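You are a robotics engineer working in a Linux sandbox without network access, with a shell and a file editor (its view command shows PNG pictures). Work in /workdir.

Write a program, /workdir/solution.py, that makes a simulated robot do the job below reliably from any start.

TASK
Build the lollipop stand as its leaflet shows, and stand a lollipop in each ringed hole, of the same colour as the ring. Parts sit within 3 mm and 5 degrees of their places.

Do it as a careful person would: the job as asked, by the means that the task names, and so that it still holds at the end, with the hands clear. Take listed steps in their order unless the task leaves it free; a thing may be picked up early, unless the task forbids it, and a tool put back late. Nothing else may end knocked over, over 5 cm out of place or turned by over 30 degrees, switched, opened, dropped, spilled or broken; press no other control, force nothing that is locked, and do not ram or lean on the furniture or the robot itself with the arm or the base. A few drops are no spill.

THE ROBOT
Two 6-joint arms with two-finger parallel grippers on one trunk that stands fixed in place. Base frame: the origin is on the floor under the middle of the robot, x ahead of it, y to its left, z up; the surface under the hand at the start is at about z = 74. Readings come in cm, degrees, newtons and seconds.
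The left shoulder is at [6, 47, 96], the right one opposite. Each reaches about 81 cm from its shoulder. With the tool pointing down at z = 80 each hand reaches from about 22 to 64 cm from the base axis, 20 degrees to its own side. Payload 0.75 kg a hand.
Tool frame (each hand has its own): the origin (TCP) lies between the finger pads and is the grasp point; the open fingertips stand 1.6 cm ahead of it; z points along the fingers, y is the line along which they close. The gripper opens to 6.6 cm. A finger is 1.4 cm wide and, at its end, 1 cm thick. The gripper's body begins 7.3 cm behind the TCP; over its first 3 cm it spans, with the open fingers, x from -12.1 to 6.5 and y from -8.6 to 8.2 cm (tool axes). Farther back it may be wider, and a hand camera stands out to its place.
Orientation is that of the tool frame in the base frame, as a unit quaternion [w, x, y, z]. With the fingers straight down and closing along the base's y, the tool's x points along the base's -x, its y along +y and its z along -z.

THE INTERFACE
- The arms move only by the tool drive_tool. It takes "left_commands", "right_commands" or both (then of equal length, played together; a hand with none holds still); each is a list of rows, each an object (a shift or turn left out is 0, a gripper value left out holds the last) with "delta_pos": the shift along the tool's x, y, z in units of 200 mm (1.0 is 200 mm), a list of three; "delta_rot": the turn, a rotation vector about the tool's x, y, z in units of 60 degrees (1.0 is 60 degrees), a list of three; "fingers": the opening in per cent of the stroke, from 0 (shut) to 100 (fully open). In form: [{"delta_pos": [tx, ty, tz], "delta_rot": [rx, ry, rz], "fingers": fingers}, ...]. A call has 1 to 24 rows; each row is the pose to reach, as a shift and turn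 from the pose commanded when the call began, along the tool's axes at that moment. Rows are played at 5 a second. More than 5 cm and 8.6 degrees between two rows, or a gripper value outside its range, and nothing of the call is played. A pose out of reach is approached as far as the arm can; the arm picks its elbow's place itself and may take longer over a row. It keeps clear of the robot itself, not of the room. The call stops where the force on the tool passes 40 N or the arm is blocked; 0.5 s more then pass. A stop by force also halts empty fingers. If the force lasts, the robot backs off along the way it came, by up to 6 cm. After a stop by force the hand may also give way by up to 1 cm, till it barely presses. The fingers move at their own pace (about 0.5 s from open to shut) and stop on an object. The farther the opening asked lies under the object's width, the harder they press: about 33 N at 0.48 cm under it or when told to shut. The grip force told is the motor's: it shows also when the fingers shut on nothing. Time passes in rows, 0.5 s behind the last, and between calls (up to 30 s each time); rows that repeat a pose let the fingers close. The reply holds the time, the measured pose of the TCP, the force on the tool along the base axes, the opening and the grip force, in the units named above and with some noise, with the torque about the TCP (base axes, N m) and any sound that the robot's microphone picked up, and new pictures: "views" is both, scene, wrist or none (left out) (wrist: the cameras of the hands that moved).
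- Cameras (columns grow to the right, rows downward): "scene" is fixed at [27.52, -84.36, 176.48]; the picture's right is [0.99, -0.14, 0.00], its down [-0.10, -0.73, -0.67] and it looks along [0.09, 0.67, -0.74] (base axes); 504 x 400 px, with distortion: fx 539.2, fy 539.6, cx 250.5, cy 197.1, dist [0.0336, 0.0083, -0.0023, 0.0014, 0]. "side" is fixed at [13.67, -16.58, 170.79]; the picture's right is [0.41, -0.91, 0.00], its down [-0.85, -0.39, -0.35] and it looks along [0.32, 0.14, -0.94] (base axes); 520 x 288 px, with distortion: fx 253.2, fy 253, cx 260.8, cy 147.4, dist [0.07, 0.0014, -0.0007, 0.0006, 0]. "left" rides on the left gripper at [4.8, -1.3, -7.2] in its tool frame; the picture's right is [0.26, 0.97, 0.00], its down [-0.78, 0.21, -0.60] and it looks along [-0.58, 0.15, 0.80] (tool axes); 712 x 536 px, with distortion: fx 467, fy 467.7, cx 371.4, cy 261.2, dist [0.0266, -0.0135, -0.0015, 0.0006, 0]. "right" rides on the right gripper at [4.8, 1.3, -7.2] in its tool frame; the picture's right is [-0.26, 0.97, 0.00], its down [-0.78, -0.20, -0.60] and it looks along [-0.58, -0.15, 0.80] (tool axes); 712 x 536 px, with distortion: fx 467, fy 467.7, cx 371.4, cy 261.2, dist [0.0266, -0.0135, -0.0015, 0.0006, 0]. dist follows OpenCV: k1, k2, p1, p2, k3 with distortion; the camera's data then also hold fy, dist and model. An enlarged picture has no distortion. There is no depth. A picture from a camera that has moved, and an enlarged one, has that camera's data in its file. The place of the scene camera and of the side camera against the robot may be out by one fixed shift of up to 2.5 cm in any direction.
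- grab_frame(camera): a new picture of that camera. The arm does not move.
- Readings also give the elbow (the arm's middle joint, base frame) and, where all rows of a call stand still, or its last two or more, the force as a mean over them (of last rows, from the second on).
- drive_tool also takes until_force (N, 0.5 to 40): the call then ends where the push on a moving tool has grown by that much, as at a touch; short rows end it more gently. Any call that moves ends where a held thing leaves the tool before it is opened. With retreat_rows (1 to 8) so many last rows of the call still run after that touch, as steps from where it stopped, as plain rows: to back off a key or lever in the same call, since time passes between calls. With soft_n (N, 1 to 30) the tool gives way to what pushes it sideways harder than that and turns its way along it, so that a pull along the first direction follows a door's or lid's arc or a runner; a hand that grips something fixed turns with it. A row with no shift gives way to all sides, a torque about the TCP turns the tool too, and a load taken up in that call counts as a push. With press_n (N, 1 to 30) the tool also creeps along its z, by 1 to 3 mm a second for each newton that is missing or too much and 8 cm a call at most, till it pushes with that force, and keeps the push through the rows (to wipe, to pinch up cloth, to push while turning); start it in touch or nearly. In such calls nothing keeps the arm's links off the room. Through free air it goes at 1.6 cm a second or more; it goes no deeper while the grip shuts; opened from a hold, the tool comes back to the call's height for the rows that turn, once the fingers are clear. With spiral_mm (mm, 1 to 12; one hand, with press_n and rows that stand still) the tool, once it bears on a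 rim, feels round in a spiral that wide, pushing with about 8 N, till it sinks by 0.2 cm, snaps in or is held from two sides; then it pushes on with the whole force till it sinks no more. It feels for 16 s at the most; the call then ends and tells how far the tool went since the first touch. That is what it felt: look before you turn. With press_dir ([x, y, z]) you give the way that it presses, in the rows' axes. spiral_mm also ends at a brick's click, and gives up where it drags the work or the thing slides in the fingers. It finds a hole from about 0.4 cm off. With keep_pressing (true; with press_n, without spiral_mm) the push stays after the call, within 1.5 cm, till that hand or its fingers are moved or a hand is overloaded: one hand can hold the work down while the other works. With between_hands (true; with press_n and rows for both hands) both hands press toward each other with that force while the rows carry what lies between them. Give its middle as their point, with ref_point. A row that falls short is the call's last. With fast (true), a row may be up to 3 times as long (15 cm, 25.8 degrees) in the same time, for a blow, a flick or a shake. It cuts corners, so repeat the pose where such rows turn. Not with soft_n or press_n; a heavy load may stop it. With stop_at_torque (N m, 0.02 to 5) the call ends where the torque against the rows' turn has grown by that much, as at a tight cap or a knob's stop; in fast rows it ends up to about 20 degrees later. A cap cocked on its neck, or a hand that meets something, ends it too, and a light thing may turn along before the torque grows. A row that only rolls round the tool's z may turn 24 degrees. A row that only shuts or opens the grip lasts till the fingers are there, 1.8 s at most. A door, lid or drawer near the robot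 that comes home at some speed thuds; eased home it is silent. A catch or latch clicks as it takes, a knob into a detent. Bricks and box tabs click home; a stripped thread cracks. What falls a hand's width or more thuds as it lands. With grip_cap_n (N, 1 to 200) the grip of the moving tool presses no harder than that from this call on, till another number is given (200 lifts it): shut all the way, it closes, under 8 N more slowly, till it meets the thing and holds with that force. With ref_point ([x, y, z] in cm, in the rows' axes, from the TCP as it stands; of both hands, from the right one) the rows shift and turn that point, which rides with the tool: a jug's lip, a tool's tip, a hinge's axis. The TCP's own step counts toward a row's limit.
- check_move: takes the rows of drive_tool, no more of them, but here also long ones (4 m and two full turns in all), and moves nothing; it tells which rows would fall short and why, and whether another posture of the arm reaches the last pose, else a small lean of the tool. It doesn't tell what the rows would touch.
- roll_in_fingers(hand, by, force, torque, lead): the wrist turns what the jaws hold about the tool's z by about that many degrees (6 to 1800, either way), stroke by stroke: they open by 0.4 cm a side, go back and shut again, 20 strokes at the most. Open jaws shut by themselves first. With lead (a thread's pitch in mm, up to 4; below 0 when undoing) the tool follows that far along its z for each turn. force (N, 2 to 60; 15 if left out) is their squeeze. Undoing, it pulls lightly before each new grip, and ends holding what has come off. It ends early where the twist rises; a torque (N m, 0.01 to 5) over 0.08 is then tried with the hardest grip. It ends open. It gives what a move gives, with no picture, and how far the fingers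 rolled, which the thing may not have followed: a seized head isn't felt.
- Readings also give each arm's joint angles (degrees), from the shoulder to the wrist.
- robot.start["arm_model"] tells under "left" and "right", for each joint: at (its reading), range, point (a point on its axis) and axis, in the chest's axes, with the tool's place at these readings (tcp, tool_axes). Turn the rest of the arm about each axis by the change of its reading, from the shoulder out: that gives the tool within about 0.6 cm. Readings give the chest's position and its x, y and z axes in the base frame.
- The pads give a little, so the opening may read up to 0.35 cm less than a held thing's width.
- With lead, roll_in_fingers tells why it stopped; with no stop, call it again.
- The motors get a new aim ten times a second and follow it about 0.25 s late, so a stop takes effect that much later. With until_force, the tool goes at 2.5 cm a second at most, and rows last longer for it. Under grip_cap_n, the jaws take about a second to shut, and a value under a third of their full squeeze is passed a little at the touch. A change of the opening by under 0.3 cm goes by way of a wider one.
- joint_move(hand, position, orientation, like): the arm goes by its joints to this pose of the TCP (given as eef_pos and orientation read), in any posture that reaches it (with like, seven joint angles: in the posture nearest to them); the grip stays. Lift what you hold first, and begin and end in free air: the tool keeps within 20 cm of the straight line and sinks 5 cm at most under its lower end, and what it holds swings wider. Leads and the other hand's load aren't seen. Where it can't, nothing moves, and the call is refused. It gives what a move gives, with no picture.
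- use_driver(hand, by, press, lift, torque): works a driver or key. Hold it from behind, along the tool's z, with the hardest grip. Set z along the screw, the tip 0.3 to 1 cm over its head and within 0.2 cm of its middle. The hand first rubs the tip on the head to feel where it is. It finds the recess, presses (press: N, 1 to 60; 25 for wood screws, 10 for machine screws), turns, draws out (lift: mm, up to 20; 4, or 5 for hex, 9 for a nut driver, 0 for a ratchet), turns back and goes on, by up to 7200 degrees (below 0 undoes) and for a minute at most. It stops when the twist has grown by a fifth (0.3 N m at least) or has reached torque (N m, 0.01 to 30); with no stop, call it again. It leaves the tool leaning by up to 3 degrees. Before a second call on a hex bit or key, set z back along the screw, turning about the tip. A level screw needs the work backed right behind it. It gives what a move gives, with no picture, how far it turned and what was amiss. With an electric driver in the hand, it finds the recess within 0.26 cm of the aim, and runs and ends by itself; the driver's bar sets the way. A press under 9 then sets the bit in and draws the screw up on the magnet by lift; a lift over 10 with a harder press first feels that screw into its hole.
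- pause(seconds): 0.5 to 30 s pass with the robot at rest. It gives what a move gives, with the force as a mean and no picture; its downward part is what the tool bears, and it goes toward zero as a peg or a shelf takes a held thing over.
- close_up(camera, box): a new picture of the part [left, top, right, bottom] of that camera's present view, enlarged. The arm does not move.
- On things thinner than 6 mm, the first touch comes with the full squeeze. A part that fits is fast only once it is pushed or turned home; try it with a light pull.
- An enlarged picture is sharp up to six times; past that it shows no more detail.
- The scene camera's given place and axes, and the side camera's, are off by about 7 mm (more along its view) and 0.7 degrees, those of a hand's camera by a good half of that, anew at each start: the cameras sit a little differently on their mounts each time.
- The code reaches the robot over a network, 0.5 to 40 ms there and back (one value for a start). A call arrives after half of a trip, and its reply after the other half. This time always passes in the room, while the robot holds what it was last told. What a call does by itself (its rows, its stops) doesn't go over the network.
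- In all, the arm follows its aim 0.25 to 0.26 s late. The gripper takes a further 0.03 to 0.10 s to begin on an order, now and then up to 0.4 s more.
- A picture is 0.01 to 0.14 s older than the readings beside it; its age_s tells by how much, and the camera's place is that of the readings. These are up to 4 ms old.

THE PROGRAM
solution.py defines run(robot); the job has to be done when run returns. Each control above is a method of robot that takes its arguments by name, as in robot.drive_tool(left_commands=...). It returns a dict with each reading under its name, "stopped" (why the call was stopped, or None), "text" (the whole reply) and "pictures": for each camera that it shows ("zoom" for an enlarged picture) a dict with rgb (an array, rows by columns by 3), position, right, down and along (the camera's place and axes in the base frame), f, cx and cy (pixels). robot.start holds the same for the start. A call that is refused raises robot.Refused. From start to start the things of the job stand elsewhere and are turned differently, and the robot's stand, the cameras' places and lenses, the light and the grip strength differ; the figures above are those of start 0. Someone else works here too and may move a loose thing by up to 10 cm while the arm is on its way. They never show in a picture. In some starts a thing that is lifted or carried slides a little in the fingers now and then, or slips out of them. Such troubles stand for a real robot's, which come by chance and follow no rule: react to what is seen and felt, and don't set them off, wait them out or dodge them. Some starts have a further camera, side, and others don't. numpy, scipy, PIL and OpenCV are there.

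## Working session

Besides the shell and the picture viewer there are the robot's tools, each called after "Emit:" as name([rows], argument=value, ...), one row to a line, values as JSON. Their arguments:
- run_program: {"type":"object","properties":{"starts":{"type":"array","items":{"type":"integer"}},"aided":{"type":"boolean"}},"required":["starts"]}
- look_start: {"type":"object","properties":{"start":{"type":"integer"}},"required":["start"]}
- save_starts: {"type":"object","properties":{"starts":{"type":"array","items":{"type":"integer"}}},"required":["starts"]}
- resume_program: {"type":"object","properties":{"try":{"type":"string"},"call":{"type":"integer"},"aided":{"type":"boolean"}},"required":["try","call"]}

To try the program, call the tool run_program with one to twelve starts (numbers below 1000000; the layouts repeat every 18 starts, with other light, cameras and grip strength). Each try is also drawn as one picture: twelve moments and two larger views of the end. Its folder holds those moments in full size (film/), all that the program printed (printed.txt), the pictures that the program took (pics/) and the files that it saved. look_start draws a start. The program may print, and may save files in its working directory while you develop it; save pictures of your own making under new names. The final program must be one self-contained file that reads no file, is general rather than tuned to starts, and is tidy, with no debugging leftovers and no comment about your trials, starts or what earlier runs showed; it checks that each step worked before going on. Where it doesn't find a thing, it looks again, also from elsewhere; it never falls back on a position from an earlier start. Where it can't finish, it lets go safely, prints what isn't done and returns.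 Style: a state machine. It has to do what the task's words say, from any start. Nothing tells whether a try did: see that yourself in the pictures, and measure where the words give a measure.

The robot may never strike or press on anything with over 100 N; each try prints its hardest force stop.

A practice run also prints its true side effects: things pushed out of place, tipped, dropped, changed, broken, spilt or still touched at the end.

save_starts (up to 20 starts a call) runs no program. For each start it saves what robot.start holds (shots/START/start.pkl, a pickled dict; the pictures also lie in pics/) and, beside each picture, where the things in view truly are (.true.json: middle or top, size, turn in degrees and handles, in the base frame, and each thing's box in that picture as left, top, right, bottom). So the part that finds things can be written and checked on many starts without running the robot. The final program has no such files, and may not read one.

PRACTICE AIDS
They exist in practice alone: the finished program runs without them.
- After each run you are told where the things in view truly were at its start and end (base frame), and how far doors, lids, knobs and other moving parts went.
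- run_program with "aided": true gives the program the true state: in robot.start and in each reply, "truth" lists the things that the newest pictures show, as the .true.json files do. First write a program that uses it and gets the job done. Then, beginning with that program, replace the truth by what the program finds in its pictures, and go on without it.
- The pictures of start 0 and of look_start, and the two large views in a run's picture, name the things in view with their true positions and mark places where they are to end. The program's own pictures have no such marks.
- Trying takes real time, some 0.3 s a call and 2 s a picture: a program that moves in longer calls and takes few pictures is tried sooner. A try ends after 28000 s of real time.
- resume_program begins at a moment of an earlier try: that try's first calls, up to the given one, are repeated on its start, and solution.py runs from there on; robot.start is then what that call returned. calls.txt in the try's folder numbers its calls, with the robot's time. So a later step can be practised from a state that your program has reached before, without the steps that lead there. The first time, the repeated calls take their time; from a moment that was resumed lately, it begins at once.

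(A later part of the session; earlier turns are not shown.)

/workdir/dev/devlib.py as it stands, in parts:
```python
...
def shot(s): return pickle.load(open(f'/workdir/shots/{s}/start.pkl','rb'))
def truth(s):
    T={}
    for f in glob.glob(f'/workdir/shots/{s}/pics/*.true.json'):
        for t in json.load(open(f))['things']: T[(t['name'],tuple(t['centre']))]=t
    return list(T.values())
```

View /workdir/v/m.png

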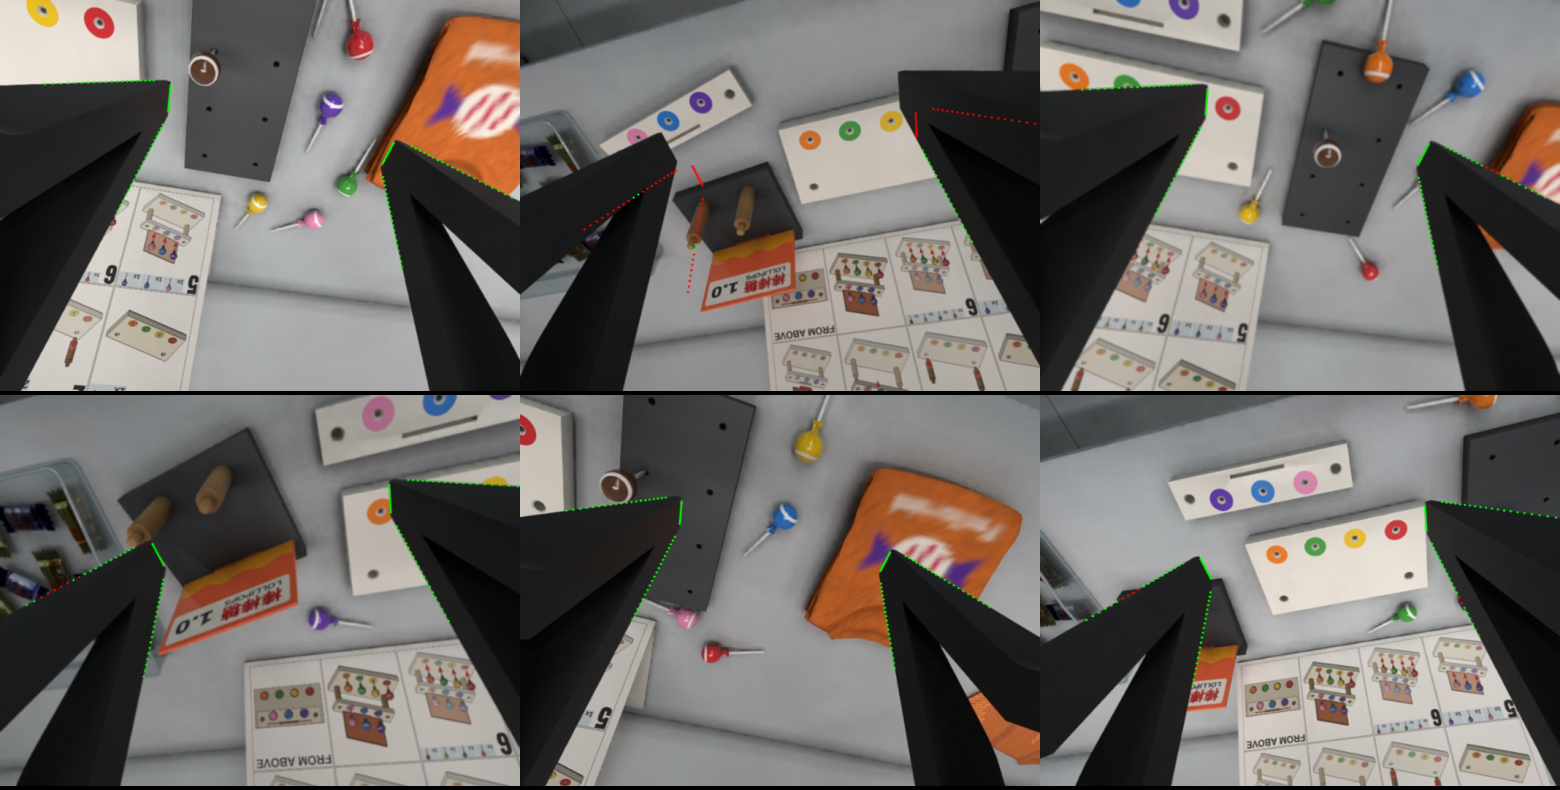

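```bash
cd /workdir; ls . src dev runs; wc -l src/* dev/*; cat src/a_geometry.py
```

```text
.:
dev
pics
runs
shots
solution.py
src
start0
v

dev:
cam.py
common.py
devlib.py
e1.pkl
e1.py
e2.pkl
e2.py
e3.py
e4.py
kin.py
mont.py
t1.py
t10.py
t11.py
t2.py
t3.py
t4.py
t5.py
t6.py
t7.py
t8.py
t9.py

runs:
002_start3
003_start2
004_start0
005_start0
005_start3
006_start3
007_start2

src:
a_geometry.py
c_vision.py
d_models.py
   103 src/a_geometry.py
   219 src/c_vision.py
    41 src/d_models.py
    26 dev/cam.py
    61 dev/common.py
    32 dev/devlib.py
   425 dev/e1.pkl
    55 dev/e1.py
   158 dev/e2.pkl
    26 dev/e2.py
    26 dev/e3.py
    36 dev/e4.py
    84 dev/kin.py
    15 dev/mont.py
     8 dev/t1.py
    23 dev/t10.py
    13 dev/t11.py
     8 dev/t2.py
    72 dev/t3.py
    42 dev/t4.py
    13 dev/t5.py
    45 dev/t6.py
    20 dev/t7.py
    26 dev/t8.py
    29 dev/t9.py
  1606 total
"""Builds the lollipop stand and stands a lollipop in each ringed hole.

Lengths are in cm, angles in degrees, and a pose is a 4 x 4 matrix.
"""
import itertools
import math
from dataclasses import dataclass, field

import cv2
import numpy as np
from scipy.optimize import least_squares
from scipy.spatial.transform import Rotation


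# ---------------------------------------------------------------- geometry

UP = np.array([0.0, 0.0, 1.0])


def unit(v):
    v = np.asarray(v, float)
    return v / max(np.linalg.norm(v), 1e-12)


def rot(vector):
    """Rotation matrix of a rotation vector in degrees."""
    return cv2.Rodrigues(np.radians(np.asarray(vector, float)))[0]


def rotvec(R):
    return np.degrees(Rotation.from_matrix(R).as_rotvec())


def ry(angle):
    c, s = math.cos(math.radians(angle)), math.sin(math.radians(angle))
    return np.array([[c, 0, s], [0, 1, 0], [-s, 0, c]])


def rz(angle):
    c, s = math.cos(math.radians(angle)), math.sin(math.radians(angle))
    return np.array([[c, -s, 0], [s, c, 0], [0, 0, 1]])


def pose(R=np.eye(3), p=(0, 0, 0)):
    T = np.eye(4)
    T[:3, :3] = R
    T[:3, 3] = p
    return T


def shift(x=0.0, y=0.0, z=0.0):
    return pose(p=(x, y, z))


def inv(T):
    return pose(T[:3, :3].T, -T[:3, :3].T @ T[:3, 3])


def apply(T, points):
    return np.asarray(points, float) @ T[:3, :3].T + T[:3, 3]


def from_twist(x):
    return pose(rot(x[:3]), x[3:6])


def to_twist(T):
    return np.r_[rotvec(T[:3, :3]), T[:3, 3]]


def angle_between(a, b):
    return math.degrees(math.acos(np.clip(unit(a) @ unit(b), -1, 1)))


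def wrap(angle):
    return (angle + 180) % 360 - 180


def heading(v):
    return math.degrees(math.atan2(v[1], v[0]))


def turn_onto(a, b):
    """The smallest rotation that takes direction a to direction b."""
    axis = np.cross(a, b)
    if np.linalg.norm(axis) < 1e-9:
        axis = np.cross(a, np.eye(3)[np.argmin(np.abs(a))])
    return rot(unit(axis) * angle_between(a, b))


def levelled(T):
    """The same pose with its z axis set upright."""
    return pose(turn_onto(T[:3, 2], UP) @ T[:3, :3], T[:3, 3])


def blend(A, B, t):
    R = A[:3, :3] @ rot(t * rotvec(A[:3, :3].T @ B[:3, :3]))
    return pose(R, A[:3, 3] + t * (B[:3, 3] - A[:3, 3]))


def tool_axes(azimuth, lean, roll=0.0):
    """Fingers leaning from straight down toward the azimuth; roll 0 has the camera underneath."""
    return rz(azimuth) @ ry(180 - lean) @ rz(roll)
```

```bash
cd /workdir; cat src/c_vision.py; cat src/d_models.py
```

```text
# ---------------------------------------------------------------- pictures

# hue, hue tolerance and least saturation of each colour
TINTS = {
    'red': (-2, 15, 0.36), 'orange': (25, 13, 0.40), 'yellow': (49, 14, 0.36),
    'green': (120, 40, 0.18), 'blue': (210, 24, 0.30), 'purple': (263, 26, 0.26),
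    'pink': (-30, 19, 0.16), 'brown': (18, 16, 0.30), 'wood': (29, 16, 0.27), 'print': (22, 34, 0.42),
}


def hue_saturation(rgb):
    a = rgb[..., 0] - (rgb[..., 1] + rgb[..., 2]) / 2
    b = (rgb[..., 1] - rgb[..., 2]) * 0.866
    return np.degrees(np.arctan2(b, a)), np.hypot(a, b) / (rgb.max(-1) + 12)


def likeness(hue, saturation, colour):
    """How much pixels look like a colour, from 0 to 1."""
    middle, tolerance, least = TINTS[colour]
    by_hue = np.clip(2.5 - 2 * np.abs(wrap(hue - middle)) / tolerance, 0, 1)
    return by_hue * np.clip(0.5 + 1.5 * (saturation / least - 1), 0, 1)


def white_balance(rgb):
    """Channel gains that turn the bright, nearly colourless parts of a picture grey."""
    pixels = np.asarray(rgb, np.float32)[::4, ::4].reshape(-1, 3)
    level = pixels.mean(1)
    pixels = pixels[(level > 0.6 * np.percentile(level, 90)) & (pixels.max(1) < 250)]
    gains = np.ones(3, np.float32)
    for limit in (0.3, 0.15, 0.1):
        grey = pixels[hue_saturation(pixels * gains)[1] < limit]
        if len(grey) > 50:
            gains = np.median(grey.mean(1, keepdims=True) / (grey + 1), axis=0).astype(np.float32)
    return gains / gains.mean()


def told_pose(picture):
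    axes = np.column_stack([picture['right'], picture['down'], picture['along']])
    return pose(Rotation.from_matrix(axes).as_matrix(), picture['position'])


def finger_corners(side, gap):
    """Corners of one finger's hull in the tool frame."""
    sections = ((1.6, 0.5, 0.0, 0.2), (-3.6, 2.5, 0.45, 2.45), (-4.8, 3.0, 0.0, 2.5))
    return np.array([(sx * half, side * (gap / 2 + y), z)
                     for z, half, *ys in sections for y in ys for sx in (-1, 1)])


class View:
    """A picture with its lens and the camera's pose; a hand's view also knows where its fingers are."""

    def __init__(self, picture, at, gains=None, mount=None, gap=None):
        gains = white_balance(picture['rgb']) if gains is None else gains
        self.rgb = cv2.GaussianBlur(np.asarray(picture['rgb'], np.float32) * gains, (0, 0), 0.7)
        self.height, self.width = self.rgb.shape[:2]
        self.focal = np.array([picture['f'], picture.get('fy', picture['f'])])
        self.centre = np.array([picture['cx'], picture['cy']])
        self.dist = np.asarray(picture.get('dist', np.zeros(5)), float)
        self.at, self.mount, self.gap = at, mount, gap
        self.clear = np.zeros((self.height, self.width), np.uint8)
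        self.clear[3:-3, 3:-3] = 1
        if mount is not None:
            for side in (-1, 1):
                self.hide(self.pixels(apply(inv(mount), finger_corners(side, gap))), 4)

    def hide(self, pixels, margin):
        hull = cv2.convexHull(np.round(pixels).astype(np.int32))
        cv2.fillConvexPoly(self.clear, hull, 0)
        cv2.polylines(self.clear, [hull], True, 0, 2 * margin)

    def pixels(self, points):
        """Projects points given in the camera's frame."""
        xy = np.clip(points[..., :2] / np.maximum(points[..., 2:], 0.2), -6, 6)
        x, y = xy[..., 0], xy[..., 1]
        k1, k2, p1, p2, k3 = self.dist
        r2 = np.minimum(x * x + y * y, 1.5)
        radial = 1 + r2 * (k1 + r2 * (k2 + r2 * k3))
        u = x * radial + 2 * p1 * x * y + p2 * (r2 + 2 * x * x)
        v = y * radial + 2 * p2 * x * y + p1 * (r2 + 2 * y * y)
        return np.stack([u, v], -1) * self.focal + self.centre

    def project(self, points):
        return self.pixels(apply(inv(self.at), points))

    def rays(self, pixels):
        K = np.array([[self.focal[0], 0, self.centre[0]], [0, self.focal[1], self.centre[1]], [0, 0, 1]])
        xy = cv2.undistortPoints(np.asarray(pixels, float).reshape(-1, 1, 2), K, self.dist).reshape(-1, 2)
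        rays = np.column_stack([xy, np.ones(len(xy))]) @ self.at[:3, :3].T
        return (rays / np.linalg.norm(rays, axis=1, keepdims=True)).reshape(np.shape(pixels)[:-1] + (3,))

    def on_level(self, pixels, z):
        """Where the pixels' rays meet the level plane at height z."""
        rays, eye = self.rays(pixels), self.at[:3, 3]
        return eye + rays * ((z - eye[2]) / np.minimum(rays[..., 2:], -0.02))

    def sample(self, pixels):
        """Colours at the pixels, and whether each is in plain view."""
        shape = pixels.shape[:-1]
        grid = pixels.reshape(shape[0], -1, 2).astype(np.float32)
        colours = cv2.remap(self.rgb, grid, None, cv2.INTER_LINEAR, borderMode=cv2.BORDER_REPLICATE)
        seen = cv2.remap(self.clear, grid, None, cv2.INTER_NEAREST)
        return colours.reshape(shape + (3,)), seen.reshape(shape) > 0

    def mask(self, colour):
        if not hasattr(self, 'tint'):
            self.tint = hue_saturation(self.rgb)
        return ((likeness(*self.tint, colour) > 0.5) & (self.clear > 0)).astype(np.uint8)


# ---------------------------------------------------------------- fitting outlines to pictures

@dataclass
class Edge:
    """Points along a part of a thing's outline; the cue tells how its inner side looks."""
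    name: str
    cue: str
    points: np.ndarray
    along: np.ndarray
    outward: np.ndarray
    weight: float = 1.0


def line_edge(name, cue, a, b, outward, count, weight=1.0):
    a, b = np.asarray(a, float), np.asarray(b, float)
    points = a + (np.arange(count)[:, None] + 0.5) / count * (b - a)
    return Edge(name, cue, points, np.tile(unit(b - a), (count, 1)), np.tile(outward, (count, 1)), weight)


def arc_edge(name, cue, centre, radius, count, axes=np.eye(3), span=(0, 360), sense=1, weight=1.0):
    angles = np.radians(span[0] + (np.arange(count)[:, None] + 0.5) / count * (span[1] - span[0]))
    radial = np.cos(angles) * axes[:, 0] + np.sin(angles) * axes[:, 1]
    return Edge(name, cue, centre + radius * radial, np.cross(axes[:, 2], radial), sense * radial, weight)


def insideness(colours, cue):
    if cue in TINTS:
        return likeness(*hue_saturation(colours), cue)
    if cue == 'white':
        return 2.5 * np.log(colours.min(-1) + 25)
    return (4 if cue == 'light' else -3) * np.log(colours.mean(-1) + 25)


def seek_edge(view, T, edge, reach):
    """Looks for an edge across its projection: pixels found, their normals, and which were seen and found."""
    points = apply(T, edge.points)
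    pixels = view.pixels(points)
    along = view.pixels(points + 0.01 * edge.along @ T[:3, :3].T) - pixels
    outward = view.pixels(points + 0.01 * edge.outward @ T[:3, :3].T) - pixels
    normals = along[:, ::-1] * [1, -1] / (np.linalg.norm(along, axis=1, keepdims=True) + 1e-9)
    normals *= np.where(np.sum(normals * outward, 1) < 0, -1, 1)[:, None]
    steps = np.arange(-round(2 * reach) - 6, round(2 * reach) + 7) / 2
    colours, clear = view.sample(pixels[:, None] + steps[:, None] * normals[:, None])
    inside = insideness(colours, edge.cue)
    offsets = steps[6:-6]
    drop = np.minimum(inside[:, 3:-9] - inside[:, 9:-3], 1) * (clear[:, 3:-9] & clear[:, 9:-3])
    best = np.argmax(drop * (1 - 0.4 * (offsets / reach) ** 2), 1)
    rows = np.arange(len(best))
    contrast = np.linalg.norm(colours[:, 2:] - colours[:, :-2], axis=2)
    near = best[:, None] + 5 + np.arange(-3, 4)
    peak = near[rows, np.argmax(contrast[rows[:, None], near], 1)]
    a, b, c = (contrast[rows, peak + k] for k in (-1, 0, 1))
    offset = steps[peak + 1] + 0.5 * np.clip(0.5 * (a - c) / np.minimum(a - 2 * b + c, -1e-6), -1, 1)
    seen = clear[:, len(steps) // 2] & (points[:, 2] > 1)
    return pixels + offset[:, None] * normals, normals, seen, seen & (drop[rows, best] > 0.22)


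@dataclass
class Fit:
    """A fitted pose, its information matrix and, for each named edge, the points in all, seen and matched."""
    pose: np.ndarray
    information: np.ndarray
    counts: dict

    def total(self, names):
        rows = [row for name, row in self.counts.items() if not names or name in names]
        return np.sum(rows, axis=0) if rows else np.zeros(3)

    def matched(self, *names):
        return int(self.total(names)[2])

    def share(self, *names):
        _, seen, matched = self.total(names)
        return matched / max(seen, 1)


def fit_outline(outline, views, guess, turn, move, reaches, slack=1.2):
    """Moves a thing from a guessed pose, by about `turn` and `move` in its own axes, onto its edges in the views.

    outline(eye) lists its edges as seen from a point; reaches are the search widths in pixels, round by round.
    """
    prior = np.diag(1 / np.r_[np.broadcast_to(turn, 3), np.broadcast_to(move, 3)].astype(float) ** 2)
    T, information, counts = guess, prior, {}
    for reach in reaches:
        finds = []
        for view in views:
            local = inv(view.at) @ T
            for edge in outline(inv(local)[:3, 3]):
                pixels, normals, seen, found = seek_edge(view, local, edge, reach)
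                finds.append((view, edge, edge.points[found], pixels[found], normals[found], seen.sum()))
        scale = max(0.5 * slack, reach / 4)
        for _ in range(4):
            information, counts = prior.copy(), {}
            pull = -prior @ to_twist(inv(guess) @ T)
            for view, edge, points, pixels, normals, seen in finds:
                local = inv(view.at) @ T
                P = apply(local, points)
                miss = np.sum((view.pixels(P) - pixels) * normals, 1)
                n = normals * view.focal / P[:, 2:]
                n = np.column_stack([n, -np.sum(n * P[:, :2], 1) / P[:, 2]]) @ local[:3, :3]
                J = np.column_stack([np.radians(np.cross(points, n)), n])
                weights = edge.weight / (scale ** 2 + miss ** 2) / 4
                information += J.T @ (J * weights[:, None])
                pull -= J.T @ (weights * miss)
                row = np.array([len(edge.points), seen, np.sum(np.abs(miss) < slack)])
                counts[edge.name] = counts.get(edge.name, 0) + row
            T = T @ from_twist(np.linalg.solve(information, pull))
    return Fit(T, information, counts)


# ---------------------------------------------------------------- the parts

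@dataclass(frozen=True, eq=False)
class Board:
    """A drilled board; its frame lies in the middle of the top, x toward the back, y to the left."""
    size: tuple
    rings: dict
    holes: tuple
    slot: tuple = None


BASE = Board((12.0, 22.0, 2.6),
             {'red': (-3.6, 7.5), 'yellow': (-3.6, 2.5), 'green': (-3.6, -2.5), 'orange': (-3.6, -7.5)},
             ((3.6, 8.6), (3.6, -8.6)))
SHELF = Board((4.8, 20.4, 1.8),
              {'purple': (-0.7, 4.4), 'blue': (-0.7, 0.0), 'pink': (-0.7, -4.4)},
              ((0.0, 8.6), (0.0, -8.6)), (1.45, 0.2, 2.6))
RING_RADIUS = 1.35


def board_outline(board, only_rings=False):
    edges = [arc_edge(colour, colour, np.r_[xy, 0], RING_RADIUS, 36) for colour, xy in board.rings.items()]
    if not only_rings:
        x, y = board.size[0] / 2, board.size[1] / 2
        for s in (-1, 1):
            edges.append(line_edge('rim', 'light', (s * x, -y, 0), (s * x, y, 0), (s, 0, 0), 40))
            edges.append(line_edge('rim', 'light', (-x, s * y, 0), (x, s * y, 0), (0, s, 0), round(4 * x)))
    return lambda eye: edges


def finger_outline(gap):
    edges = []
    for s in (-1, 1):
        def at(x, y, z):
            return x, s * (gap / 2 + y), z
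        edges += [line_edge('tip', 'dark', at(-0.4, 0, 1.6), at(0.4, 0, 1.6), (0, -s, 0.2), 12),
                  line_edge('inner', 'dark', at(-0.6, 0.03, 1.3), at(-1.67, 0.31, -1.5), (-1, -s, 0), 20),
                  line_edge('outer', 'dark', at(0.54, 0.32, 1.3), at(1.06, 1.59, -1.5), (0.5, s, 0.5), 20)]
    return lambda eye: edges
```

```bash
cd /workdir; cat dev/devlib.py dev/kin.py dev/common.py dev/mont.py
```

```text
import json, pickle, glob, os, sys, time
for _f in sorted(glob.glob('/workdir/src/*.py')):
    exec(compile(open(_f).read(), _f, 'exec'))
from mont import mont
np.set_printoptions(precision=2,suppress=True,linewidth=200)
def load(f):
    d=json.load(open(f[:-4]+'.json')); d['rgb']=cv2.imread(f)[:,:,::-1].copy(); return d
def rpose(r,h):
    w,x,y,z=r[h+'_orientation']
    return pose(Rotation.from_quat([x,y,z,w]).as_matrix(),r[h+'_eef_pos'])
def bgr(v): return np.clip(v.rgb,0,255).astype(np.uint8)[:,:,::-1].copy()
def ortho(v,T,x0,x1,y0,y1,s,z=0):
    xs=np.arange(x1,x0,-1/s); ys=np.arange(y1,y0,-1/s)
    Y,X=np.meshgrid(ys,xs)
    uv=v.project(apply(T,np.stack([X,Y,np.full_like(X,z)],-1))).astype(np.float32)
    return cv2.remap(bgr(v),uv[...,0],uv[...,1],cv2.INTER_CUBIC)
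def draw(v,outline,T,im=None,reach=2,scale=1):
    im=cv2.resize(bgr(v),None,fx=scale,fy=scale,interpolation=cv2.INTER_CUBIC) if im is None else im
    L=inv(v.at)@T
    for e in outline(inv(L)[:3,3]):
        px,n,seen,found=seek_edge(v,L,e,reach); uv=v.pixels(apply(L,e.points))
        for p,o,s,f in zip(uv,px,seen,found):
            c=(0,255,0) if f and np.linalg.norm(p-o)<1.2 else (0,0,255) if s else (255,0,0)
            if np.abs(p).max()<3000: cv2.circle(im,tuple(np.round(((p+.5)*scale-.5)*8).astype(int)),8,c,-1,cv2.LINE_AA,3)
    return im
def last_run(): return sorted(glob.glob('/workdir/runs/*'))[-1]
def shot(s): return pickle.load(open(f'/workdir/shots/{s}/start.pkl','rb'))
def truth(s):
    T={}
    for f in glob.glob(f'/workdir/shots/{s}/pics/*.true.json'):
        for t in json.load(open(f))['things']: T[(t['name'],tuple(t['centre']))]=t
    return list(T.values())
import math
import numpy as np
import cv2
from scipy.spatial.transform import Rotation

UP = np.array([0.0, 0.0, 1.0])

def unit(v):
    v = np.asarray(v, float)
    return v / np.linalg.norm(v)

def rot(vec):
    return cv2.Rodrigues(np.asarray(vec, float))[0]

def rotvec(R):
    return Rotation.from_matrix(R).as_rotvec()

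def rx(d): return rot([math.radians(d), 0, 0])
def ry(d): return rot([0, math.radians(d), 0])
def rz(d): return rot([0, 0, math.radians(d)])

def pose(R=np.eye(3), p=(0, 0, 0)):
    T = np.eye(4)
    T[:3, :3] = R
    T[:3, 3] = p
    return T

def inv(T):
    return pose(T[:3, :3].T, -T[:3, :3].T @ T[:3, 3])

def apply(T, pts):
    return np.asarray(pts, float) @ T[:3, :3].T + T[:3, 3]

def from_quat(q):
    return Rotation.from_quat([q[1], q[2], q[3], q[0]]).as_matrix()

def to_quat(R):
    x, y, z, w = Rotation.from_matrix(R).as_quat()
    return [float(w), float(x), float(y), float(z)]

def tool_axes(azimuth, lean, roll=0.0):
    return rz(azimuth) @ ry(180 - lean) @ rz(roll)

class Kin:
    def __init__(self, model, chest):
        self.idx = [0, 1, 3, 4, 5, 6]
        self.at = np.array(model['at'])[self.idx]
        self.range = np.array(model['range'])[self.idx]
        self.point = np.array(model['point'])[self.idx] + chest
        self.axis = np.array([unit(model['axis'][i]) for i in self.idx])
        self.T0 = pose(Rotation.from_matrix(np.array(model['tool_axes']).T).as_matrix(), np.array(model['tcp']) + chest)
        self.shoulder = self.point[1]
        self.sign = self.axis[0][2]
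        self.upper = np.linalg.norm(self.point[2] - self.point[1])
        self.fore = np.linalg.norm(self.point[4] - self.point[2])
        self.hand = np.linalg.norm(self.T0[:3, 3] - self.point[4])
        self.bend = math.degrees(math.acos((self.point[2] - self.point[1])[2] / self.upper)) - self.at[1]
    def fk(self, q):
        T = np.eye(4)
        for a, p, d in zip(self.axis, self.point, np.radians(np.asarray(q) - self.at)):
            R = rot(a * d)
            T = T @ pose(R, p - R @ p)
        return T @ self.T0
    def ik(self, T, margin=3.0):
        """All joint solutions (elbow up) of a tool pose that keep the margin to the joint limits."""
        w = T[:3, 3] - self.hand * T[:3, 2] - self.shoulder
        d = np.linalg.norm(w)
        c = (d * d - self.upper ** 2 - self.fore ** 2) / (2 * self.upper * self.fore)
        if abs(c) >= 1:
            return []
        elbow = math.acos(c)
        up = math.atan2(math.hypot(w[0], w[1]), w[2]) - math.atan2(self.fore * math.sin(elbow), self.upper + self.fore * c)
        az = math.degrees(math.atan2(w[1], w[0]))
        q2, q4 = math.degrees(up) - self.bend, math.degrees(elbow) + self.bend
        M = (rz(az) @ ry(q2 + q4)).T @ T[:3, :3]
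        out = []
        for s in (1, -1):
            q6 = s * math.degrees(math.acos(np.clip(M[2, 2], -1, 1)))
            q5 = math.degrees(math.atan2(s * M[1, 2], s * M[0, 2]))
            q7 = math.degrees(math.atan2(s * M[2, 1], -s * M[2, 0]))
            q = np.array([self.sign * az, q2, q4, self.sign * q5, q6, self.sign * q7])
            if np.all(q > self.range[:, 0] + margin) and np.all(q < self.range[:, 1] - margin):
                out.append(q)
        return out
import pickle, time
def read_pose(r, h):
    return pose(from_quat(r[h + '_orientation']), r[h + '_eef_pos'])
def read_q(r, h):
    return np.array(r[h + '_joint angles'])[[0, 1, 3, 4, 5, 6]]
class Rig:
    def __init__(self, robot):
        np.set_printoptions(precision=2, suppress=True, linewidth=200)
        self.robot = robot
        S = self.r = robot.start
        self.kin = {h: Kin(S['arm_model'][h], np.array([0, 0, 96.])) for h in ('left', 'right')}
        self.cq = {h: self.kin[h].at.copy() for h in self.kin}
        self.log = []
    def goq(self, h, q1, views='none', fingers=None, tag='', hold=1, **kw):
        k = self.kin[h]; q0 = self.cq[h]
        n = 1
        while True:
            Ts = [k.fk(q0 + (q1 - q0) * i / n) for i in range(n + 1)]
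            if all(np.linalg.norm(a[:3, 3] - b[:3, 3]) < 4 and np.linalg.norm(rotvec(a[:3, :3].T @ b[:3, :3])) < math.radians(7.5) for a, b in zip(Ts, Ts[1:])):
                break
            n += 1
        C = Ts[0]
        Ts = Ts[1:] + [Ts[-1]] * hold
        while Ts:
            part, Ts = Ts[:24], Ts[24:]
            rows = []
            for X in part:
                D = inv(C) @ X
                rows.append({'delta_pos': (D[:3, 3] / 20).tolist(), 'delta_rot': (rotvec(D[:3, :3]) / math.radians(60)).tolist()})
                if fingers is not None: rows[-1]['fingers'] = fingers
            r = self.robot.drive_tool(**{h + '_commands': rows}, views=views if not Ts else 'none', **kw)
            C = part[-1]
        self.cq[h] = np.array(q1, float); self.r = r
        self.log.append((tag, h, self.cq[h].copy(), r))
        if r['stopped']: print('STOP', r['stopped'])
        return r
    def solve(self, h, T):
        sols = self.kin[h].ik(T)
        return min(sols, key=lambda q: np.abs(q - self.cq[h]).sum()) if sols else None
    def go(self, h, T, **kw):
        q = self.solve(h, T)
        if q is None:
            print('no ik'); return None
        return self.goq(h, q, **kw)
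    def lookpose(self, h, az, lean, roll, dist, at):
        R = tool_axes(az, lean, roll)
        a = np.array([-0.58, 0.15 if h == 'left' else -0.15, 0.8])
        return pose(R, at - dist * R @ unit(a))
    def save(self):
        pickle.dump(self.log, open('log.pkl', 'wb'))
    def rows(self, h, qs, views='none', fingers=None, tag='', **kw):
        k = self.kin[h]; C = inv(k.fk(self.cq[h])); rows = []
        for q in qs:
            D = C @ k.fk(q)
            rows.append({'delta_pos': (D[:3, 3] / 20).tolist(), 'delta_rot': (rotvec(D[:3, :3]) / math.radians(60)).tolist()})
            if fingers is not None: rows[-1]['fingers'] = fingers
        r = self.r = self.robot.drive_tool(**{h + '_commands': rows}, views=views, **kw)
        self.cq[h] = np.array(qs[-1], float)
        self.log.append((tag, h, self.cq[h].copy(), r))
        if r['stopped']: print('STOP', r['stopped'])
        return r
import sys, cv2, numpy as np
def mont(fs, out, cols=3, w=520):
    ims=[]
    for f in fs:
        im=cv2.imread(f) if isinstance(f,str) else f
        h=int(w*0.76)
        s=min(w/im.shape[1],h/im.shape[0])
        im=cv2.resize(im,None,fx=s,fy=s,interpolation=cv2.INTER_AREA if s<1 else cv2.INTER_CUBIC)
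        c=np.zeros((h,w,3),np.uint8); c[:im.shape[0],:im.shape[1]]=im[:h,:w]
        if isinstance(f,str): cv2.putText(c,f.split('/')[-1][:-4],(4,16),0,0.55,(0,255,255),1)
        ims.append(c)
    while len(ims)%cols: ims.append(np.zeros_like(ims[0]))
    cv2.imwrite(out,np.vstack([np.hstack(ims[i:i+cols]) for i in range(0,len(ims),cols)]))
if __name__=='__main__':
    mont(sys.argv[3:], '/workdir/v/m.png', int(sys.argv[1]), int(sys.argv[2]))
```

View /workdir/start0/pics/000_scene.png

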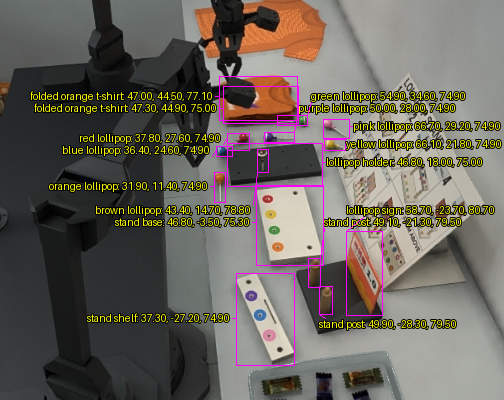

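```bash
cd /workdir; python3 -c "
import sys; sys.path.insert(0,'dev')
from devlib import *
for t in truth(0): print(t)
S=shot(0); print(S['text']); print(S['arm_model']['left'])
"; ls shots/0/pics start0/pics; cat dev/t4.py dev/t6.py
```

```text
{'name': 'stand post', 'centre': [49.1, -21.3, 79.5], 'size': [2.0, 2.0, 10.0], 'yaw': -83.0, 'tilt': 0, 'foot_top_z': [74.5, 84.5]}
{'name': 'stand post', 'centre': [49.9, -28.3, 79.5], 'size': [2.0, 2.0, 10.0], 'yaw': -83.0, 'tilt': 0, 'foot_top_z': [74.5, 84.5]}
{'name': 'stand shelf', 'centre': [37.3, -27.2, 74.9], 'size': [20.4, 4.8, 1.8], 'yaw': -76.0, 'tilt': 0, 'foot_top_z': [74.0, 75.8]}
{'name': 'lollipop sign', 'centre': [58.7, -23.7, 80.7], 'size': [14.0, 0.3, 12.3], 'yaw': -83.0, 'tilt': 2, 'foot_top_z': [74.6, 86.9]}
{'name': 'purple lollipop', 'centre': [50.0, 28.0, 74.9], 'size': [2.7, 2.6, 8.8], 'yaw': -96.0, 'tilt': 81, 'foot_top_z': [72.9, 76.8], 'box': [417, 127, 470, 209]}
{'name': 'blue lollipop', 'centre': [36.4, 24.6, 74.9], 'size': [2.7, 2.6, 8.8], 'yaw': -91.0, 'tilt': 81, 'foot_top_z': [72.9, 76.8], 'box': [427, -23, 460, 52]}
{'name': 'pink lollipop', 'centre': [66.7, 29.2, 74.9], 'size': [2.7, 2.6, 8.8], 'yaw': -139.0, 'tilt': 81, 'foot_top_z': [72.9, 76.8], 'box': [371, 288, 443, 318]}
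{'name': 'red lollipop', 'centre': [37.8, 27.6, 74.9], 'size': [2.7, 2.6, 8.8], 'yaw': 121.0, 'tilt': 81, 'foot_top_z': [72.9, 76.8], 'box': [471, -23, 513, 83]}
{'name': 'yellow lollipop', 'centre': [66.1, 21.8, 74.9], 'size': [2.7, 2.6, 8.8], 'yaw': -108.0, 'tilt': 81, 'foot_top_z': [72.9, 76.8], 'box': [321, 265, 366, 314]}
{'name': 'green lollipop', 'centre': [54.9, 34.6, 74.9], 'size': [2.7, 2.6, 8.8], 'yaw': -76.0, 'tilt': 81, 'foot_top_z': [72.5, 77.2], 'box': [460, 189, 516, 270]}
{'name': 'orange lollipop', 'centre': [31.9, 11.4, 74.9], 'size': [2.7, 2.6, 8.8], 'yaw': 176.0, 'tilt': 81, 'foot_top_z': [72.9, 76.8]}
{'name': 'brown lollipop', 'centre': [43.4, 14.7, 78.8], 'size': [2.7, 2.6, 8.8], 'yaw': -129.0, 'tilt': 2, 'foot_top_z': [74.3, 83.3], 'box': [257, 67, 302, 118]}
{'name': 'lollipop holder', 'centre': [46.8, 18.0, 75.0], 'size': [11.2, 24.0, 2.0], 'yaw': -90.0, 'tilt': 0, 'foot_top_z': [74.0, 76.0], 'box': [252, -23, 439, 249]}
{'name': 'stand base', 'centre': [46.8, -3.5, 75.3], 'size': [22.0, 12.0, 2.6], 'yaw': -90.0, 'tilt': 0, 'foot_top_z': [74.0, 76.6], 'box': [-4, -25, 199, 118]}
{'name': 'folded orange t-shirt', 'centre': [47.0, 44.5, 77.1], 'size': [18.9, 22.9, 2.1], 'yaw': -89.0, 'tilt': 0, 'foot_top_z': [75.8, 78.3], 'box': [501, 21, 748, 268]}
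{'name': 'folded orange t-shirt', 'centre': [47.3, 44.9, 75.0], 'size': [18.9, 22.9, 2.1], 'yaw': -91.0, 'tilt': 0, 'foot_top_z': [73.8, 76.2], 'box': [498, 22, 629, 238]}
clock: 0.0
left_eef_pos: [36.63, 20.1, 104.46]
left_orientation: [-0.008, 0.002, 1.0, 0.007]
left_wrist_force: [0.7, 0.4, -0.8]
left_torque: [-0.02, -0.03, -0.02]
left_finger_gap: 6.6
left_grasp_force: 0.0
left_joint angles: [41.3, 10.2, 0.0, 79.8, 0.0, 91.2, 41.0]
left_elbow: [14.25, 39.51, 124.22]
right_eef_pos: [27.28, -9.5, 107.68]
right_orientation: [-0.005, -0.002, 1.0, -0.01]
right_wrist_force: [0.9, 0.4, 0.1]
right_torque: [-0.03, -0.02, 0.06]
right_finger_gap: 6.58
right_grasp_force: 0.0
right_joint angles: [60.4, 15.8, 0.0, 65.8, 0.0, 99.7, 60.1]
right_elbow: [12.6, -34.96, 123.06]
chest position: [-0.0, 0.01, 95.99]
chest axes: [[1.0, 0.0, 0.0], [0.0, 1.0, 0.0], [0.0, 0.0, 1.0]]
{'at': [41.28, 10.25, 0.0, 79.82, 0.03, 91.16, 41.01], 'range': [[-175.0, 175.0], [-104.0, 70.0], [0.0, 0.0], [2.0, 178.0], [-175.0, 175.0], [-105.0, 126.0], [-175.0, 175.0]], 'point': [[6.0, 47.0, -4.81], [6.0, 47.0, 0.0], [6.0, 47.0, 0.0], [14.42, 39.61, 28.46], [29.45, 26.42, 28.44], [36.96, 19.82, 28.43], [36.79, 19.97, 17.96]], 'axis': [[0.0, 0.0, -1.0], [0.6597, 0.7516, 0.0], [0.0, 0.0, 0.0], [0.6597, 0.7516, 0.0], [-0.7516, 0.6597, 0.0011], [0.6597, 0.7516, -0.0005], [0.0164, -0.0137, 0.9998]], 'slides': [False, False, False, False, False, False, False], 'tcp': [36.64, 20.1, 8.46], 'tool_axes': [[-0.9999, 0.0038, 0.0157], [0.004, 0.9999, 0.0137], [-0.0156, 0.0137, -0.9998]]}
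shots/0/pics:
000_left.json
000_left.png
000_left.true.json
000_right.json
000_right.png
000_right.true.json
000_scene.json
000_scene.png
000_scene.true.json
000_side.json
000_side.png
000_side.true.json

start0/pics:
000_left.json
000_left.png
000_right.json
000_right.png
000_scene.json
000_scene.png
000_side.json
000_side.png
from t3 import *
import t3
log=pickle.load(open('../runs/005_start3/log.pkl','rb'))
S=pickle.load(open('../shots/3/start.pkl','rb'))
kin={h:Kin(S['arm_model'][h],np.array([0,0,96.])) for h in ('left','right')}
def rq(r,h): return np.array(r[h+'_joint angles'])[[0,1,3,4,5,6]]
for h in kin:
    for j in range(6):
        L=[(c[j],rq(r,h)[j]) for tag,hh,c,r in log if hh==h and tag==f'ramp{j}']
        c0=L[-1][0]
        print(h[0],j,' '.join('%.1f'%(b-c0) for a,b in L))
B=pose(p=[41.8,-3.5,76.6])
g=np.array([5,-3.6,1.35,8.6,3.6,.68]); out=[]
def init(v):
    hsv=cv2.cvtColor(v.rgb,cv2.COLOR_RGB2HSV).astype(int)
    T=inv(v.told)@B
    obs=[];P=[]
    for c,y in RINGS.items():
        m=((np.abs((hsv[...,0]-HUE[c]+90)%180-90)<(15 if c=='green' else 6))&(hsv[...,1]>80)&(hsv[...,2]>80)).astype(np.uint8)
        n,l,st,ce=cv2.connectedComponentsWithStats(m)
        e=v.project(apply(T,[-3.6,y,0]))
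        c=[(np.linalg.norm(ce[i]-e),i) for i in range(1,n) if st[i,4]>300 and l[int(ce[i][1]),int(ce[i][0])]!=i]
        if c and min(c)[0]<80: obs.append(ce[min(c)[1]]);P.append([-3.6,y,0])
    r=least_squares(lambda x:np.r_[(v.project(apply(dT(x)@T,P))-obs).ravel(),x[:3]*20,x[3:]],np.zeros(6))
    return dT(r.x)@T
prev=None
for tag,h,c,r in log:
    if not r.get('pictures'): 
        prev=rq(r,h); continue
    v=View(r['pictures'][h]); T=init(v)
    for rng in (20,14,10,6,4,2,2):
        o,n,ok=search(v,T,g,rng); P,N,K=model(g)
        if rng<5: ok&=K!=1
        res=least_squares(lambda x:np.sum((v.project(apply(dT(x)@T,P))-o)*n,1)[ok],np.zeros(6),loss='cauchy',f_scale=rng/6)
        T=dT(res.x)@T
    C=B@inv(T)
    M=pose(from_quat(r[h+'_orientation']),r[h+'_eef_pos'])
    Mt=C@inv(v.told)@M
    if tag!='rand': print(h[0],tag,'%.2f'%np.median(np.abs(res.fun)),'dTCP',Mt[:3,3]-M[:3,3],'tool dR',np.degrees(rotvec(M[:3,:3].T@Mt[:3,:3])),'fk',kin[h].fk(rq(r,h))[:3,3]-M[:3,3])
    out.append(dict(h=h,tag=tag,c=c,q=rq(r,h),prev=prev,M=M,told=v.told,C=C,err=np.median(np.abs(res.fun))))
    prev=rq(r,h)
pickle.dump(out,open('e2.pkl','wb'))
from devlib import *
from scipy.optimize import least_squares
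D=pickle.load(open('e2.pkl','rb'))
S=pickle.load(open('../shots/3/start.pkl','rb'))
kin={h:Kin(S['arm_model'][h],np.array([0,0,96.])) for h in ('left','right')}
def dT(x): return pose(rot(x[:3]),x[3:6])
def axes(k,q):
    T=np.eye(4); out=[]
    for a,p,d in zip(k.axis,k.point,np.radians(q-k.at)):
        out.append((T[:3,:3]@a,apply(T,p)))
        R=rot(a*d); T=T@pose(R,p-R@p)
    return out,T@k.T0
def torque(k,q):
    ax,T=axes(k,q)
    el=ax[2][1]; wr=ax[4][1]; sh=ax[1][1]
    ms=[(1,0.8,(sh+el)/2),(2,0.9,(el+wr)/2),(5,0.9,apply(T,[-1,0,-12]))]
    return np.array([sum(m*np.dot(np.cross(c-p,[0,0,-.0981]),a) for l,m,c in ms if l>=j) for j,(a,p) in enumerate(ax)])
for h in kin:
    k=kin[h]
    L=[d for d in D if d['h']==h and d['err']<0.4]
    L=[d for i,d in enumerate(L) if d['tag']=='rand' or i==0]
    X=inv(L[0]['M'])@L[0]['told']
    for d in L:
        Mp=d['told']@inv(X)
        d['qq']=min(k.ik(Mp,-5),key=lambda q:np.abs(q-d['q']).sum()); d['tau']=torque(k,d['qq'])
    def f(x,mode):
        out=[]
        for d in L:
            dq=x[:6].copy()
            if 's' in mode: dq=dq+x[6:12]*d['tau']
            if 'g' in mode: dq=dq+x[24:30]*(d['qq']-[50,30,80,0,50,0])/57.3
            if 'h' in mode: dq=dq+x[30:36]*np.sin(np.radians(d['qq']))+x[36:42]*np.cos(np.radians(d['qq']))
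            T=k.fk(d['qq']+dq)
            if 'b' in mode: T=pose(p=k.shoulder)@dT(x[18:24]*[.01745,.01745,0,1,1,1])@pose(p=-k.shoulder)@T
            C=T@dT(x[12:18]*[.01745,.01745,.01745,1,1,1])@X
            E=inv(C)@d['C']
            out.append(np.r_[apply(E,[0,0,25])-[0,0,25],np.degrees(rotvec(E[:3,:3]))*.4])
        return np.r_[np.concatenate(out),x*.02]
    for mode in ('','s','sb','sbg','sbh'):
        r=least_squares(f,np.zeros(42),args=(mode,))
        e=r.fun[:-42].reshape(-1,6)
        print(h,mode,len(L),'rms pos',np.sqrt((e[:,:3]**2).mean(0)),'rot',np.sqrt((e[:,3:]**2).mean(0))/.4)
        print('    off',r.x[:6],'sag',r.x[6:12],'cam',r.x[12:18],'base',r.x[18:24], *(['gain',r.x[24:30]] if 'g' in mode else []), *([r.x[30:]] if 'h' in mode else []))
    print('tau',np.mean([d['tau'] for d in L],0),np.std([d['tau'] for d in L],0))
    print(X)
```

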